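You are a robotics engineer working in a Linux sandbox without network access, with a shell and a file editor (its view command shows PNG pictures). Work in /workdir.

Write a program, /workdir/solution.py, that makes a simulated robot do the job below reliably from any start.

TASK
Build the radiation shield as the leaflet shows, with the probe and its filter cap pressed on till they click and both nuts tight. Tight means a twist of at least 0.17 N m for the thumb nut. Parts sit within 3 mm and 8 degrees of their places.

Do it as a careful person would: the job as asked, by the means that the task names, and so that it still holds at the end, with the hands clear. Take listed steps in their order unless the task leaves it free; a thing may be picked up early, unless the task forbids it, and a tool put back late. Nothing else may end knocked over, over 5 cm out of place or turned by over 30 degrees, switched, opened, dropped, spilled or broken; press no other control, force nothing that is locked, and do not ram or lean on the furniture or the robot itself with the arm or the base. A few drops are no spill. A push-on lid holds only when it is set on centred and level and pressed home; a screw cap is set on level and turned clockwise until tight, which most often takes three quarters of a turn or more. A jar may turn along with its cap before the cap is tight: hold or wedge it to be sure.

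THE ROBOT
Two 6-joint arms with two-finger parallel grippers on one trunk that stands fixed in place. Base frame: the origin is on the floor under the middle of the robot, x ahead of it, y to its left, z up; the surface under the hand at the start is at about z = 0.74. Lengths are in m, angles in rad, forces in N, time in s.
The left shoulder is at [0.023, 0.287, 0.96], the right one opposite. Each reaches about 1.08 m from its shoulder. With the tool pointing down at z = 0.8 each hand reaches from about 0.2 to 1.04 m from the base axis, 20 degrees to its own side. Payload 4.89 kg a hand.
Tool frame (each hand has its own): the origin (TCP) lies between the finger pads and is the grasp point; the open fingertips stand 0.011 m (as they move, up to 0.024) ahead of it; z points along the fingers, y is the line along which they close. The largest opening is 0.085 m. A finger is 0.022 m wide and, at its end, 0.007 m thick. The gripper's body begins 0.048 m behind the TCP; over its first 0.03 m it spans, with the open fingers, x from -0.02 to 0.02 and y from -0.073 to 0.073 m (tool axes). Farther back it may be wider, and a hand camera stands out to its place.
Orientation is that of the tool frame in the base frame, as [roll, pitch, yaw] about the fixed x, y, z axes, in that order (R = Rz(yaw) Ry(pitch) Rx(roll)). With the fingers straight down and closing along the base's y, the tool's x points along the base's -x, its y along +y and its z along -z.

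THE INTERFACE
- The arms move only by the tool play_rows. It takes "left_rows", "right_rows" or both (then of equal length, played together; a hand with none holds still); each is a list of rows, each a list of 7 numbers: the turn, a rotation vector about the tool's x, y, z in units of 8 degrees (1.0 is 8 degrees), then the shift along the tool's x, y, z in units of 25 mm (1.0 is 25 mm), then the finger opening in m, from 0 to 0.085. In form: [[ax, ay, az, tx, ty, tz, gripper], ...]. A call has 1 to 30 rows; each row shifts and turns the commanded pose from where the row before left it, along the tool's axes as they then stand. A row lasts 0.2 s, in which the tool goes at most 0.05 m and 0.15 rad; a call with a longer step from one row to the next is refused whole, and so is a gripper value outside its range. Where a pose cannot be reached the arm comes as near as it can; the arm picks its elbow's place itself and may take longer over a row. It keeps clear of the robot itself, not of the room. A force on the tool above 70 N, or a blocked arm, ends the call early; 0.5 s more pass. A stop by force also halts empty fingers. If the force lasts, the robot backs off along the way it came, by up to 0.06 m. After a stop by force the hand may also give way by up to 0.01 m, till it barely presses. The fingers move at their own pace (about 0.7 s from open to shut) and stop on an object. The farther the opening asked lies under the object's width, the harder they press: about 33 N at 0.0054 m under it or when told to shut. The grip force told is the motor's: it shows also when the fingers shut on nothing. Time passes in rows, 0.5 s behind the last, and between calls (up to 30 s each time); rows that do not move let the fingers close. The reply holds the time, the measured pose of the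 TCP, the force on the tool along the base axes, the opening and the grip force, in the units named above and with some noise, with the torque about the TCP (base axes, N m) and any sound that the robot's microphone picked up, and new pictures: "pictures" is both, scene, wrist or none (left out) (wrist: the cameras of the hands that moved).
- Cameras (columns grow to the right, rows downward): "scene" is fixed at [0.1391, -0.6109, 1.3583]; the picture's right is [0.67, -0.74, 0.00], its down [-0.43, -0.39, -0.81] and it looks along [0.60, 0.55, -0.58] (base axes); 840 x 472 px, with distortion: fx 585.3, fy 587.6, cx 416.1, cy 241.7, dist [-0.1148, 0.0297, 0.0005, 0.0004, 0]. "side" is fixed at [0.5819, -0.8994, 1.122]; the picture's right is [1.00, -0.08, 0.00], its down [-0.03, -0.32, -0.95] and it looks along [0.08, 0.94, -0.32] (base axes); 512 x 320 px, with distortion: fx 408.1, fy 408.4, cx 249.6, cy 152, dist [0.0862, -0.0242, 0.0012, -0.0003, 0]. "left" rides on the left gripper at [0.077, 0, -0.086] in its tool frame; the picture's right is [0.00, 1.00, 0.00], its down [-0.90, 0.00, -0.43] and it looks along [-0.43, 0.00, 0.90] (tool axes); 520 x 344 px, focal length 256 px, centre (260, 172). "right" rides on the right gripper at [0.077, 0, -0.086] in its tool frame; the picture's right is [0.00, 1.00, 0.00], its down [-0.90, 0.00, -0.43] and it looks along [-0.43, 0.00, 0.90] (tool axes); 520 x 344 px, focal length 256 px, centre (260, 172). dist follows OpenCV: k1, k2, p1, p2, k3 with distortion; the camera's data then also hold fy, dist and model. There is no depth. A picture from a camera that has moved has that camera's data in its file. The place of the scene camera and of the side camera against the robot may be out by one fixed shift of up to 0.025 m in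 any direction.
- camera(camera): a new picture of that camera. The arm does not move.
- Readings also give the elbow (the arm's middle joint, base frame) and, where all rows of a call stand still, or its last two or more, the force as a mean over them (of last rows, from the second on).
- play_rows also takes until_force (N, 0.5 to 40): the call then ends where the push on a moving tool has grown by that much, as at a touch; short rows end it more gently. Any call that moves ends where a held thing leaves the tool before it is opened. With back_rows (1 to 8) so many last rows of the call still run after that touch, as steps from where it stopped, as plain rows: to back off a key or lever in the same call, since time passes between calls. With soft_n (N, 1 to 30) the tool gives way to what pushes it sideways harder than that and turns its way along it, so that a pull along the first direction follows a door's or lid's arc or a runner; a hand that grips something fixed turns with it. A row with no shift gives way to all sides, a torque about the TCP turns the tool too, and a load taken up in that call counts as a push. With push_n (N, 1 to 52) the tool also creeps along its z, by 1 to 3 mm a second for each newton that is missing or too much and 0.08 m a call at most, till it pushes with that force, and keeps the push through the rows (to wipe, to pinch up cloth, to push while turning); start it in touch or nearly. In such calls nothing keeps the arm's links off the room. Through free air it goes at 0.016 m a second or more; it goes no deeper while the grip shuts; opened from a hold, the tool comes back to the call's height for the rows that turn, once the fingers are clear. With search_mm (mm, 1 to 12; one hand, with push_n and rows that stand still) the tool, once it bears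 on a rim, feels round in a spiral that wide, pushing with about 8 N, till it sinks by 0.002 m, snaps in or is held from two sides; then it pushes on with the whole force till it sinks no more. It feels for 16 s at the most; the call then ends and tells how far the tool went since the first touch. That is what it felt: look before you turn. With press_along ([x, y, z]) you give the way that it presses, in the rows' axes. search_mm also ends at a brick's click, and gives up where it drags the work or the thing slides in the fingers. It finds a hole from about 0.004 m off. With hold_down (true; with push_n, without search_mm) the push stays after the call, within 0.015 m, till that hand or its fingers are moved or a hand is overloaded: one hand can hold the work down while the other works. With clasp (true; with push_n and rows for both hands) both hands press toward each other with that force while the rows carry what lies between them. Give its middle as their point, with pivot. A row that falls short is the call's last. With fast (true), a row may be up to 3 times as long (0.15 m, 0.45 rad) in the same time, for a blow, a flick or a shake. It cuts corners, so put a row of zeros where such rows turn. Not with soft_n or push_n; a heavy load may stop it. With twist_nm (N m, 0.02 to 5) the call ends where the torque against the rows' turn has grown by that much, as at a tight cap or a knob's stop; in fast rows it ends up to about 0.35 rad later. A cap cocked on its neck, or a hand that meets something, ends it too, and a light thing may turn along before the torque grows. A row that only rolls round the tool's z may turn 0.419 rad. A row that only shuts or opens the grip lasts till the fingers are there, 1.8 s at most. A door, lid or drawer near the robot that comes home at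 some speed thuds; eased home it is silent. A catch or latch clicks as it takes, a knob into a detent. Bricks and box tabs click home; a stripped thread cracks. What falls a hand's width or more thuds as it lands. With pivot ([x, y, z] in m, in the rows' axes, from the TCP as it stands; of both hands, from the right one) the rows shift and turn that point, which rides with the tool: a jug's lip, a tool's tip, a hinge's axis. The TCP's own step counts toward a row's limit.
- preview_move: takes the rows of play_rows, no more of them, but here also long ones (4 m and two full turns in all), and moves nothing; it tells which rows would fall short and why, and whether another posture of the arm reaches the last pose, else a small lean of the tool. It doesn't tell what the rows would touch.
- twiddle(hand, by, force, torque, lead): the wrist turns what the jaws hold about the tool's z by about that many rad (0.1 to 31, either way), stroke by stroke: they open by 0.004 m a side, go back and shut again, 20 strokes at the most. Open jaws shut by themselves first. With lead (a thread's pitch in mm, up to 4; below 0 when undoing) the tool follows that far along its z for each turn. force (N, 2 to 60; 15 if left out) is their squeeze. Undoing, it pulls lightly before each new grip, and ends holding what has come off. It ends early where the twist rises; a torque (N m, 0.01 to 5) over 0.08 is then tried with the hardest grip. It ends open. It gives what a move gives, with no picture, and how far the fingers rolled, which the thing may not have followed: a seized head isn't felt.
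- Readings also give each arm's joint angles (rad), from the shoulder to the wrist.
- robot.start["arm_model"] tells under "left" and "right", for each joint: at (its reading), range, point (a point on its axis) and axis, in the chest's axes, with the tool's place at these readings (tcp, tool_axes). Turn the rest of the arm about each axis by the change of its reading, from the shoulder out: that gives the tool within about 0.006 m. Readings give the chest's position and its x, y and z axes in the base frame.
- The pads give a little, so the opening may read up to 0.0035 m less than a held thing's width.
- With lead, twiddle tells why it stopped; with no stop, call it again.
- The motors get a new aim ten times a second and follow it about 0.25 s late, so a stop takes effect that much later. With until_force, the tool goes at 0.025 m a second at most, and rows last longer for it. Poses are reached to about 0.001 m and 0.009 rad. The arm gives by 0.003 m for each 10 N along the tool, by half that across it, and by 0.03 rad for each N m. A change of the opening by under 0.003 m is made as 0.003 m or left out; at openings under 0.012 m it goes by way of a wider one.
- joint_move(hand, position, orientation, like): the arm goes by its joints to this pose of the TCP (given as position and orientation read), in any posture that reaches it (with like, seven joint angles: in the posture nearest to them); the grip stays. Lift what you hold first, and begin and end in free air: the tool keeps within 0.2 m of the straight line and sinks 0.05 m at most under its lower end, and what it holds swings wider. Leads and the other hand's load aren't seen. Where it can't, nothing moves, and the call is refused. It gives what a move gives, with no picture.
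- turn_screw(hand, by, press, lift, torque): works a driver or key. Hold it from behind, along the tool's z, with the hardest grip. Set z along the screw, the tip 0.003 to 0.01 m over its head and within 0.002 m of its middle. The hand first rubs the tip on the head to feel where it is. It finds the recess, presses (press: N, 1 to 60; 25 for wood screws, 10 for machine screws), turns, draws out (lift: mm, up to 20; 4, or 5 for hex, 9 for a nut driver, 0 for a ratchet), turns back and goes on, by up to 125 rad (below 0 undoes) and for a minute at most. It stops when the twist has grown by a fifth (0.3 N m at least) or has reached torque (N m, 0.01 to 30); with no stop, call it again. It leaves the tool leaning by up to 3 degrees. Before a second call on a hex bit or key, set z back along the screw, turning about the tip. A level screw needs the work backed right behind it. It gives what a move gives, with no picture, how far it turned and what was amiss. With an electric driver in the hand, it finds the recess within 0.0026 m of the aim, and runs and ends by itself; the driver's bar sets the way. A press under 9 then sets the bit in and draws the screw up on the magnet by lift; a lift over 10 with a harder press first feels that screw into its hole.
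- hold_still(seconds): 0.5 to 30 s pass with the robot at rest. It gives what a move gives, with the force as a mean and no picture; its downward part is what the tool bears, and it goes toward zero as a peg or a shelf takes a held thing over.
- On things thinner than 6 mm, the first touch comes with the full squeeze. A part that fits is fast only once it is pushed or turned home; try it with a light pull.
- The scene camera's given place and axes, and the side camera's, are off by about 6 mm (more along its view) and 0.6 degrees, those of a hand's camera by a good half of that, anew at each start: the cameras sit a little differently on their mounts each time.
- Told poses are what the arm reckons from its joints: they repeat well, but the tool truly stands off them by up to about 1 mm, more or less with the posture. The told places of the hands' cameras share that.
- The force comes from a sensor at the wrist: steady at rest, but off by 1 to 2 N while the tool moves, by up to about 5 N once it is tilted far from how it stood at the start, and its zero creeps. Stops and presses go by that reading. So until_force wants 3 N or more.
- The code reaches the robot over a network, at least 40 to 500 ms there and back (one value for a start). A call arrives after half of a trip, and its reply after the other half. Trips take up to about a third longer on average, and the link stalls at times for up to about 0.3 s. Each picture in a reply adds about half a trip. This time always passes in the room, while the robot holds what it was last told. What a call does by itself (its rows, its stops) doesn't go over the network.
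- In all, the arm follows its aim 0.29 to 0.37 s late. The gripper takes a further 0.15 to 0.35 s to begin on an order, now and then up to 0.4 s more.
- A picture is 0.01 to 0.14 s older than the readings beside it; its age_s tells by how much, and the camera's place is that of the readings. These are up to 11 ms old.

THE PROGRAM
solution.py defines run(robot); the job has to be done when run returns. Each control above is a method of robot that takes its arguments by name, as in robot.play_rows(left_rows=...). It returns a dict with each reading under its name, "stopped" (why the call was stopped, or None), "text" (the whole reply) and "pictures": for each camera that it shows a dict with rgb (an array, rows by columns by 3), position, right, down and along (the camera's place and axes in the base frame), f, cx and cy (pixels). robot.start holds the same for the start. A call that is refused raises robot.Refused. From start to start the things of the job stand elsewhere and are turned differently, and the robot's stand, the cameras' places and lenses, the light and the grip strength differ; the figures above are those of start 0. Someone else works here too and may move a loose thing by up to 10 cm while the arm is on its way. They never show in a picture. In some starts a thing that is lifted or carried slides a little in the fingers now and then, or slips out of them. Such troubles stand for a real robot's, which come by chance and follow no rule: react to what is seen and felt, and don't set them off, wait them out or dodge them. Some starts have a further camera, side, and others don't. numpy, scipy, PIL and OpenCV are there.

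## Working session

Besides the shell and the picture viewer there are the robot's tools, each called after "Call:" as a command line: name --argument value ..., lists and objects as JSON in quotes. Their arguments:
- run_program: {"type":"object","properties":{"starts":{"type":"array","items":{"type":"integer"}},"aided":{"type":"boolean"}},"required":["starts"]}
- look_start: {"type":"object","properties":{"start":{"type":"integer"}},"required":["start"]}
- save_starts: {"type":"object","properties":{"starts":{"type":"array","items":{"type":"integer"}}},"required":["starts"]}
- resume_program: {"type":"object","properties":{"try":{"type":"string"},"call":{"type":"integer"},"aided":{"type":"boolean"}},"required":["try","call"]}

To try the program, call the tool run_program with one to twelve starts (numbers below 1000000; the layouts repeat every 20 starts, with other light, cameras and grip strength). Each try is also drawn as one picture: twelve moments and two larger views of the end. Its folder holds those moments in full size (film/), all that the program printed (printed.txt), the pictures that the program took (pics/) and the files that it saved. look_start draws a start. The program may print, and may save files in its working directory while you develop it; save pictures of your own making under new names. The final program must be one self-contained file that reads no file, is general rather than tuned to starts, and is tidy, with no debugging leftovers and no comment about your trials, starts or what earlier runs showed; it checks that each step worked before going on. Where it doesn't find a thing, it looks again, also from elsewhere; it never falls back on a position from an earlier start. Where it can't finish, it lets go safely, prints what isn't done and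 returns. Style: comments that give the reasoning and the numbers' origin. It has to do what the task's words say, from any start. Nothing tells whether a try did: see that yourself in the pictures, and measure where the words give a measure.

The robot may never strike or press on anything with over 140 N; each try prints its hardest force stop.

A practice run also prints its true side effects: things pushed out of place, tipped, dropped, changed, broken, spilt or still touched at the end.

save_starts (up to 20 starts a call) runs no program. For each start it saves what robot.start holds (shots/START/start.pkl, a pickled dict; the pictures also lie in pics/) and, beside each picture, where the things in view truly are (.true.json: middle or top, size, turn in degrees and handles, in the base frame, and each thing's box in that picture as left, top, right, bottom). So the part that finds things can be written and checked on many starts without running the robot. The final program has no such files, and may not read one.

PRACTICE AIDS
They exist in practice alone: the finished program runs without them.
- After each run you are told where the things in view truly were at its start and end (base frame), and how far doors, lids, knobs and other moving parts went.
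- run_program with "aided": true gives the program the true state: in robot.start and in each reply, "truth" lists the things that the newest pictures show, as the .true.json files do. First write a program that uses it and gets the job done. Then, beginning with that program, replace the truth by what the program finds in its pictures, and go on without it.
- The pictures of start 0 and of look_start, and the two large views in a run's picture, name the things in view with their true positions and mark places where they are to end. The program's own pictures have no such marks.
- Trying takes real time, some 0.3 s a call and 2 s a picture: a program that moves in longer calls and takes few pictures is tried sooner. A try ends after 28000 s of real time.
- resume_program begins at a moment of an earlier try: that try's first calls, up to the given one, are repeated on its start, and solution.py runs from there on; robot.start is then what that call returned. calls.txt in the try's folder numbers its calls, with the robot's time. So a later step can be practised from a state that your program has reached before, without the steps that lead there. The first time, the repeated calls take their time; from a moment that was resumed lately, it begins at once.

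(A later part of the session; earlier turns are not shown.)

View /workdir/v/a.png

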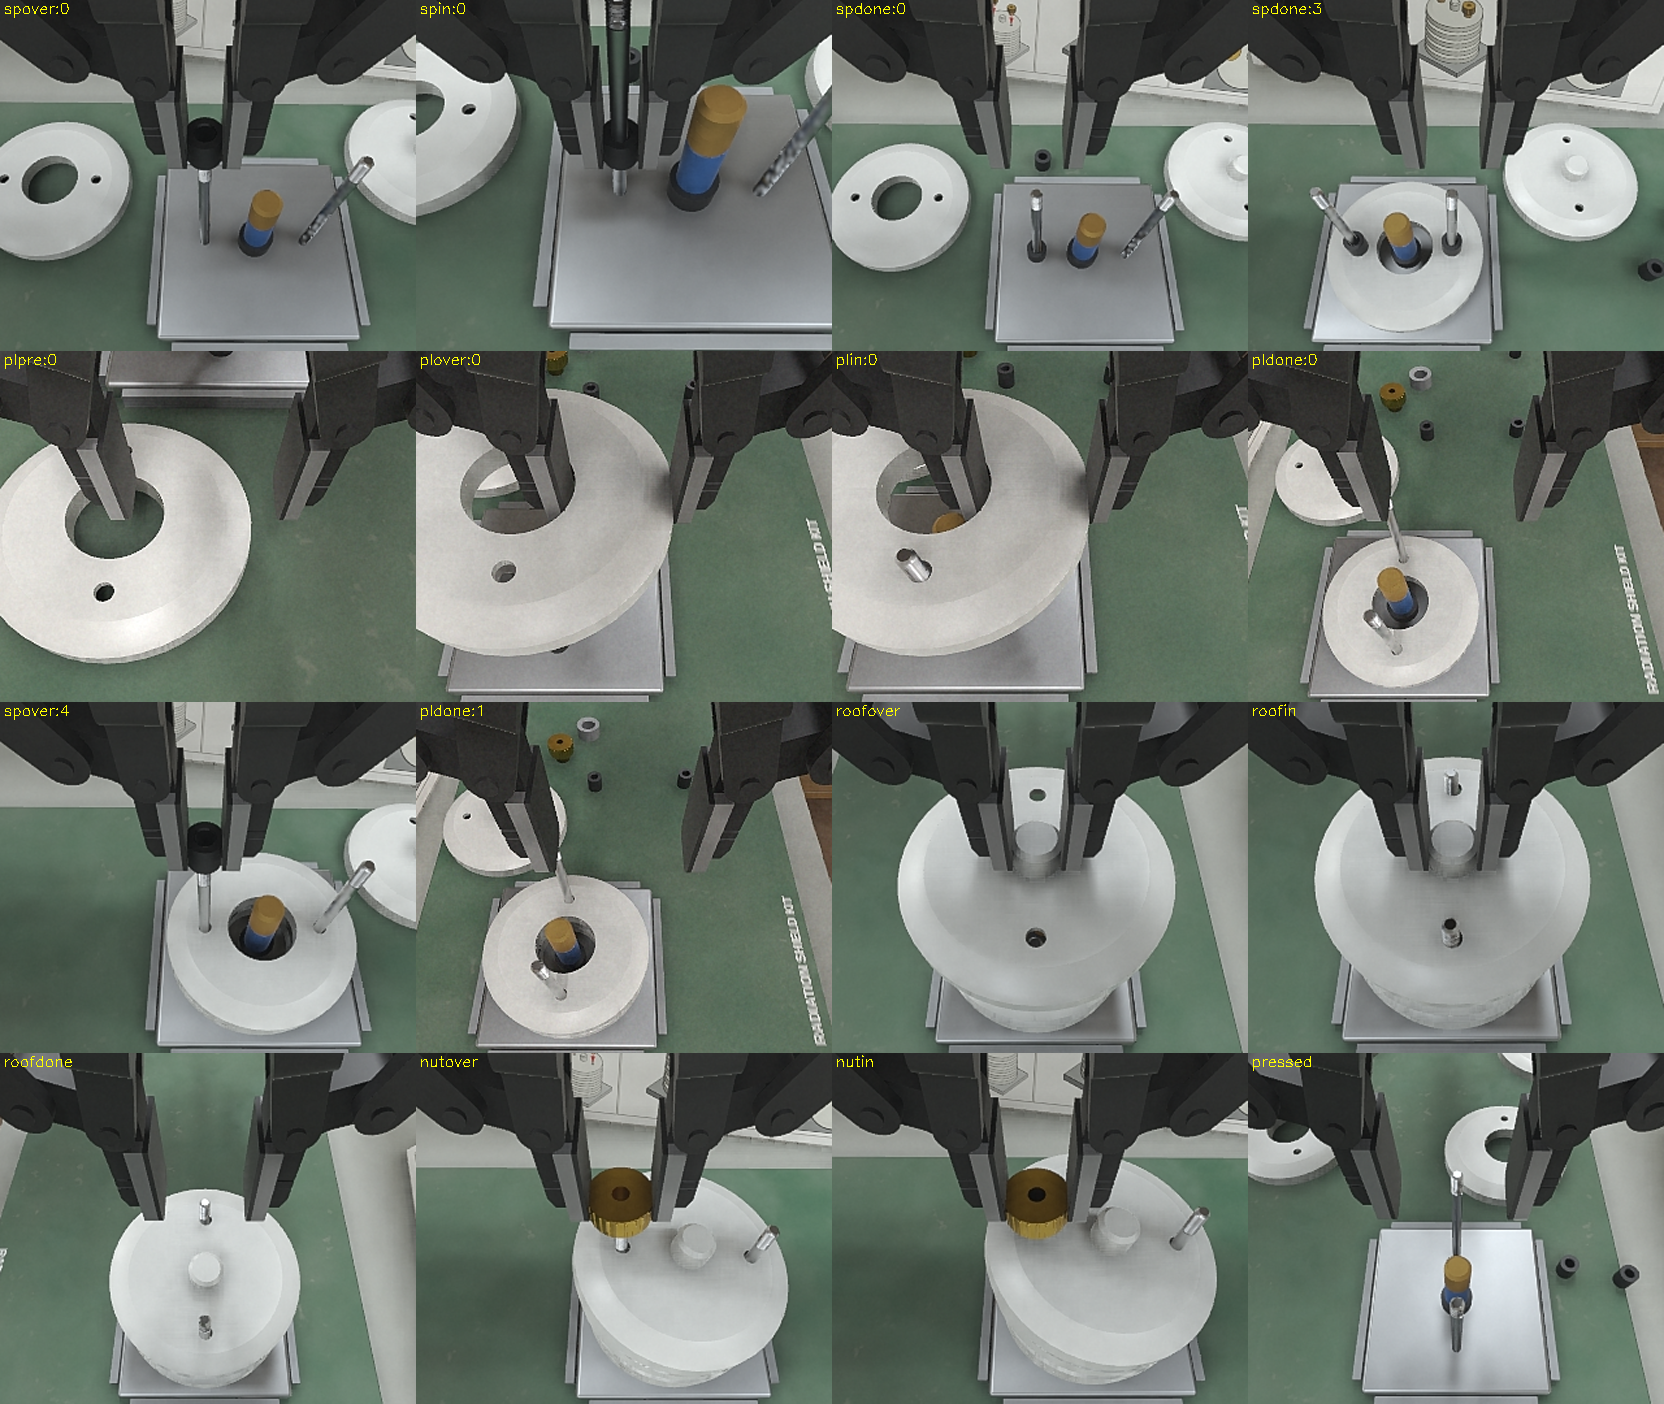

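Call:
resume_program --try "006_start9" --call 252

```text
start 9: the program ran to its end; ended at 535 s after 10 calls; force stops 3, the hardest at 146 N; side effects: none; picture: runs/007_start9/film.png
truly, at the start (base frame, m): rod spacer middle [0.578, 0.011, 0.757], turned 12.0 degrees; rod spacer middle [0.535, 0.019, 0.757], turned -8.0 degrees; louvre plate middle [0.313, 0.311, 0.757], turned 94.0 degrees; rod spacer middle [0.341, -0.323, 0.757], turned 66.0 degrees; rod spacer middle [0.285, -0.19, 0.757], turned 8.0 degrees; louvre plate middle [0.295, 0.157, 0.757], turned 115.0 degrees; rod spacer middle [0.557, -0.277, 0.757], turned 142.0 degrees; rod spacer middle [0.293, -0.362, 0.757], turned 57.0 degrees; louvre plate middle [0.552, 0.29, 0.757], turned -70.0 degrees; rod spacer middle [0.44, -0.193, 0.757], turned -139.0 degrees; rod spacer middle [0.35, -0.198, 0.757], turned 85.0 degrees; louvre plate middle [0.495, 0.135, 0.757], turned -90.0 degrees; rod spacer middle [0.299, -0.225, 0.757], turned -49.0 degrees; rod spacer middle [0.542, -0.322, 0.757], turned -153.0 degrees; shield roof middle [0.521, -0.143, 0.763], turned -179.0 degrees; air probe middle [0.405, -0.264, 0.758], turned 103.0 degrees
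truly, at the end (base frame, m): rod spacer middle [0.451, 0.023, 0.767], turned 0.0 degrees; rod spacer middle [0.45, -0.043, 0.767], turned -11.0 degrees; louvre plate middle [0.313, 0.311, 0.757], turned 94.0 degrees; rod spacer middle [0.45, -0.042, 0.784], turned -2.0 degrees; louvre plate middle [0.45, -0.008, 0.813], turned 90.0 degrees; rod spacer middle [0.293, -0.362, 0.757], turned 57.0 degrees; louvre plate middle [0.451, -0.009, 0.787], turned -90.0 degrees; rod spacer middle [0.45, -0.042, 0.801], turned 100.0 degrees; louvre plate middle [0.451, -0.009, 0.77], turned -90.0 degrees; rod spacer middle [0.299, -0.225, 0.757], turned -49.0 degrees; rod spacer middle [0.542, -0.322, 0.757], turned -153.0 degrees; shield roof middle [0.521, -0.143, 0.763], turned -179.0 degrees; air probe middle [0.453, -0.009, 0.788], turned 164.0 degrees; filter cap middle [0.456, -0.008, 0.811], turned -174.0 degrees; thumb nut middle [0.476, -0.234, 0.76], turned 116.0 degrees; thumb nut middle [0.497, -0.413, 0.75], turned -142.0 degrees
r grip t 518.7 [0.4512 0.0212 0.8879] err [0. 0. 0.] [0. 0. 0.] F [-0.5, -0.1, 0.1] [-0.01, -0.08, 0.0] w 0.034 0.1  ['stops so far: 3, the hardest at 146 N']
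r free t 519.8 [0.4512 0.0212 0.8879] err [0. 0. 0.] [0. 0. 0.] F [-0.7, -0.1, -0.1] [-0.01, -0.09, 0.0] w 0.034 0.1  ['stops so far: 3, the hardest at 146 N']
r tw t 522.8 [0.4512 0.0212 0.8879] err [0. 0. 0.] [0. 0. 0.] F [-0.3, -0.1, -0.3] [-0.02, -0.04, 0.0] w 0.0 25.1 the jaws are shut, and hold nothing ['stops so far: 3, the hardest at 146 N', 'fingers rolled: 0.0', 'strokes: 0', 'stopped: the jaws are shut, and hold nothing']
2.617065668106079 [0.616, 0.372, 0.0, 1.815, 2.189, 1.573, 0.618]
r tw t 523.9 [0.4512 0.0212 0.8879] err [0. 0. 0.] [0. 0. 0.] F [-0.6, -0.2, -0.1] [0.01, -0.08, 0.01] w 0.0 25.1  ['stops so far: 3, the hardest at 146 N']
r tw t 526.4 [0.4512 0.0212 0.8879] err [0. 0. 0.] [0. 0. 0.] F [-0.5, 0.3, 0.1] [-0.05, -0.07, -0.01] w 0.0 24.7 the jaws are shut, and hold nothing ['stops so far: 3, the hardest at 146 N', 'fingers rolled: 0.0', 'strokes: 0', 'stopped: the jaws are shut, and hold nothing']
2.3737740516662598 [0.616, 0.372, 0.0, 1.815, 2.189, 1.573, 0.618]
r tw t 527.5 [0.4512 0.0212 0.8879] err [0. 0. 0.] [0. 0. 0.] F [-0.5, -0.2, -0.2] [0.0, -0.07, 0.01] w 0.0 25.1  ['stops so far: 3, the hardest at 146 N']
r tw t 529.9 [0.4512 0.0212 0.8879] err [0. 0. 0.] [0. 0. 0.] F [-0.3, -0.2, -0.2] [0.01, -0.05, 0.0] w 0.0 24.5 the jaws are shut, and hold nothing ['stops so far: 3, the hardest at 146 N', 'fingers rolled: 0.0', 'strokes: 0', 'stopped: the jaws are shut, and hold nothing']
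2.0521633625030518 [0.616, 0.372, 0.0, 1.815, 2.189, 1.573, 0.618]
r tw t 531.0 [0.4512 0.0212 0.8879] err [0. 0. 0.] [0. 0. 0.] F [-0.4, -0.1, 0.0] [0.0, -0.05, 0.0] w 0.0 24.7  ['stops so far: 3, the hardest at 146 N']
r tw t 533.5 [0.4512 0.0212 0.8879] err [0. 0. 0.] [0. 0. 0.] F [-0.6, -0.2, 0.0] [0.0, -0.08, 0.0] w 0.0 25.0 the jaws are shut, and hold nothing ['stops so far: 3, the hardest at 146 N', 'fingers rolled: 0.0', 'strokes: 0', 'stopped: the jaws are shut, and hold nothing']
2.0026001930236816 [0.616, 0.372, 0.0, 1.815, 2.189, 1.573, 0.618]
r tw t 534.5 [0.4512 0.0212 0.8879] err [0. 0. 0.] [0. 0. 0.] F [-0.5, -0.1, -0.1] [-0.01, -0.07, -0.01] w 0.0 25.3  ['stops so far: 3, the hardest at 146 N']
```

```bash
cd /workdir; cat runs/007*/printed.txt | cut -c1-700 | head -5
```

```text
r grip t 518.7 [0.4512 0.0212 0.8879] err [0. 0. 0.] [0. 0. 0.] F [-0.5, -0.1, 0.1] [-0.01, -0.08, 0.0] w 0.034 0.1  ['stops so far: 3, the hardest at 146 N']
r free t 519.8 [0.4512 0.0212 0.8879] err [0. 0. 0.] [0. 0. 0.] F [-0.7, -0.1, -0.1] [-0.01, -0.09, 0.0] w 0.034 0.1  ['stops so far: 3, the hardest at 146 N']
r tw t 522.8 [0.4512 0.0212 0.8879] err [0. 0. 0.] [0. 0. 0.] F [-0.3, -0.1, -0.3] [-0.02, -0.04, 0.0] w 0.0 25.1 the jaws are shut, and hold nothing ['stops so far: 3, the hardest at 146 N', 'fingers rolled: 0.0', 'strokes: 0', 'stopped: the jaws are shut, and hold nothing']
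2.617065668106079 [0.616, 0.372, 0.0, 1.815, 2.189, 1.573, 0.618]
r tw t 523.9 [0.4512 0.0212 0.8879] err [0. 0. 0.] [0. 0. 0.] F [-0.6, -0.2, -0.1] [0.01, -0.08, 0.01] w 0.0 25.1  ['stops so far: 3, the hardest at 146 N']
```

```bash
cd /workdir; ls; ls src runs shots; cat src/10_basics.py; cat src/20_shapes.py
```

```text
ba.py
geo.py
geo2.py
geo9.pkl
geo9lin.pkl
lib0.py
lib1.py
mont.py
pics
runs
shots
show.py
solution.py
src
start0
tri.py
v
runs:
002_start0
003_start0
004_start9
005_start9
006_start9
007_start9

shots:
0
1
10
11
12
13
14
15
16
17
18
19
2
3
4
5
6
7
8
9

src:
10_basics.py
20_shapes.py
import itertools

import cv2
import numpy as np
from scipy.spatial.transform import Rotation

MM = 0.001
DEG = np.pi / 180
AHEAD, LEFT, UP = np.eye(3)


# ---------------------------------------------------------------------------------------------
# Geometry
# ---------------------------------------------------------------------------------------------

def norm(v):
    return np.linalg.norm(v, axis=-1)


def unit(v):
    v = np.asarray(v, float)
    return v / np.maximum(norm(v), 1e-12)[..., None]


def turn(vector):
    return cv2.Rodrigues(np.asarray(vector, float))[0]


def turn_vector(matrix):
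    return Rotation.from_matrix(matrix).as_rotvec()


def heading(angle):
    return np.array([np.cos(angle), np.sin(angle), 0.0])


def bearing(v):
    return np.arctan2(v[1], v[0])


def wrap(angle, period=2 * np.pi):
    return (angle + period / 2) % period - period / 2


def angle_between(a, b):
    return np.arccos(np.clip(unit(a) @ unit(b), -1, 1))


def swing(a, b):
    """The shortest turn that takes direction a to direction b."""
    axis = np.cross(a, b)
    if norm(axis) < 1e-9:
        axis = np.cross(a, AHEAD if abs(a[0]) < 0.9 else LEFT)
    return turn(unit(axis) * angle_between(a, b))


class Pose:
    """A place p and axes R. Poses chain with @, and pose(points) carries points outward."""

    def __init__(self, p=(0, 0, 0), R=np.eye(3)):
        self.p, self.R = np.array(p, float), np.array(R, float)

    def __call__(self, points):
        return np.asarray(points) @ self.R.T + self.p

    def __matmul__(self, other):
        return Pose(self(other.p), self.R @ other.R)

    @property
    def z(self):
        return self.R[:, 2]

    def inverse(self):
        return Pose(-self.p @ self.R, self.R.T)

    def local(self, points):
        return (np.asarray(points) - self.p) @ self.R

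    def shifted(self, by):
        return Pose(self.p + by, self.R)

    def turned(self, matrix, about):
        return Pose(about + matrix @ (self.p - about), matrix @ self.R)
# ---------------------------------------------------------------------------------------------
# The kit's shapes
# ---------------------------------------------------------------------------------------------

class Lathe:
    """A turned solid. Its outline is (radius, height) in mm, from the foot outward and upward.

    Its contour always shows in a picture; creases names the corners that also show by shading.
    """

    def __init__(self, outline, creases=(), at=(0, 0)):
        self.corners = np.array(outline, float) * MM
        self.next = np.roll(self.corners, -1, axis=0)
        self.normals = unit((self.next - self.corners) @ [[0, -1], [1, 0]])
        self.creases = creases
        self.at = np.array([*at, 0.0]) * MM

    def edges(self, eye, spacing):
        """Points, tangents and outward normals of the edges that face the eye."""
        eye = eye - self.at
        out, toward = np.hypot(eye[0], eye[1]), bearing(eye)
        for i, (r, h) in enumerate(self.corners):
            before, after = self.normals[i - 1], self.normals[i]
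            if r > 0:
                radial, tangent = circle(r / spacing)
                sight = np.c_[radial @ eye - r, np.full(len(radial), eye[2] - h)]
                one, other = sight @ before > 0, sight @ after > 0
                convex = before[0] * after[1] > before[1] * after[0]
                shows = ((one != other) & convex) | (one & other & (i in self.creases))
                mean = unit(before + after)
                yield ((self.at + r * radial + h * UP)[shows], tangent[shows],
                       (mean[0] * radial + mean[1] * UP)[shows])
            grazing = after[0] * r - after[1] * (eye[2] - h)
            length = norm(self.next[i] - (r, h))
            if after[0] > 0 and abs(grazing) < after[0] * out and length > spacing:
                count = int(length / spacing)
                share = (np.arange(count)[:, None] + 0.5) / count
                for side in (-1, 1):
                    radial = heading(toward + side * np.arccos(grazing / (after[0] * out)))
                    a, b = (self.at + c[0] * radial + c[1] * UP for c in ((r, h), self.next[i]))
                    yield (a + share * (b - a), np.tile(unit(b - a), (count, 1)),
                           np.tile(after[0] * radial + after[1] * UP, (count, 1)))

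    def hides(self, points, eye):
        """Whether the way from each point to the eye crosses one of the solid's faces."""
        start, way = points - self.at, eye - points
        hidden = np.zeros(len(points), bool)
        with np.errstate(all="ignore"):
            for (r0, h0), (r1, h1) in zip(self.corners, self.next):
                if h0 == h1:
                    t = (h0 - start[:, 2]) / way[:, 2]
                    r = norm(start[:, :2] + t[:, None] * way[:, :2])
                    hidden |= (t > 0) & (t < 1) & ((r - r0) * (r - r1) < 0)
                elif r0 + r1 > 0:
                    slope = (r1 - r0) / (h1 - h0)
                    r, dr = r0 + slope * (start[:, 2] - h0), slope * way[:, 2]
                    a = (way[:, :2] ** 2).sum(1) - dr ** 2
                    b = (start[:, :2] * way[:, :2]).sum(1) - r * dr
                    root = np.sqrt(b ** 2 - a * ((start[:, :2] ** 2).sum(1) - r ** 2))
                    for t in ((-b - root) / a, (-b + root) / a):
                        h = start[:, 2] + t * way[:, 2]
                        hidden |= (t > 0) & (t < 1) & ((h - h0) * (h - h1) < 0)
        return hidden


def circle(steps_in_radius):
    """Outward and tangent directions round a level circle."""
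    a = np.linspace(0, 2 * np.pi, int(np.clip(2 * np.pi * steps_in_radius, 12, 120)), False)
    return np.c_[np.cos(a), np.sin(a), 0 * a], np.c_[-np.sin(a), np.cos(a), 0 * a]


class Shape:
    """Turned solids, with the rims (x, y, height, radius) of drilled holes and straight edges."""

    def __init__(self, name, lathes, rims=(), lines=()):
        self.name, self.lathes = name, lathes
        self.rims, self.lines = np.array(rims) * MM, np.array(lines) * MM
        self.radius = max(norm(s.at) + s.corners[:, 0].max() for s in lathes)
        self.height = max(s.corners[:, 1].max() for s in lathes)

    def edges(self, eye, spacing):
        """Points and tangents of the edges that can be seen from the eye."""
        found = [edge for s in self.lathes for edge in s.edges(eye, spacing)]
        for *centre, r in self.rims:
            radial, tangent = circle(r / spacing)
            found.append((centre + r * radial, tangent, 0 * radial + UP))
        for a, b in self.lines:
            points = np.linspace(a, b, int(norm(b - a) / spacing / 3) + 2)
            found.append((points, 0 * points + unit(b - a), 0 * points + UP))
        points, tangents, normals = map(np.vstack, zip(*found))
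        shows = ~self.hides(points + 0.2 * MM * normals, eye)
        return points[shows], tangents[shows]

    def hides(self, points, eye):
        return np.any([s.hides(points, eye) for s in self.lathes], axis=0)
```

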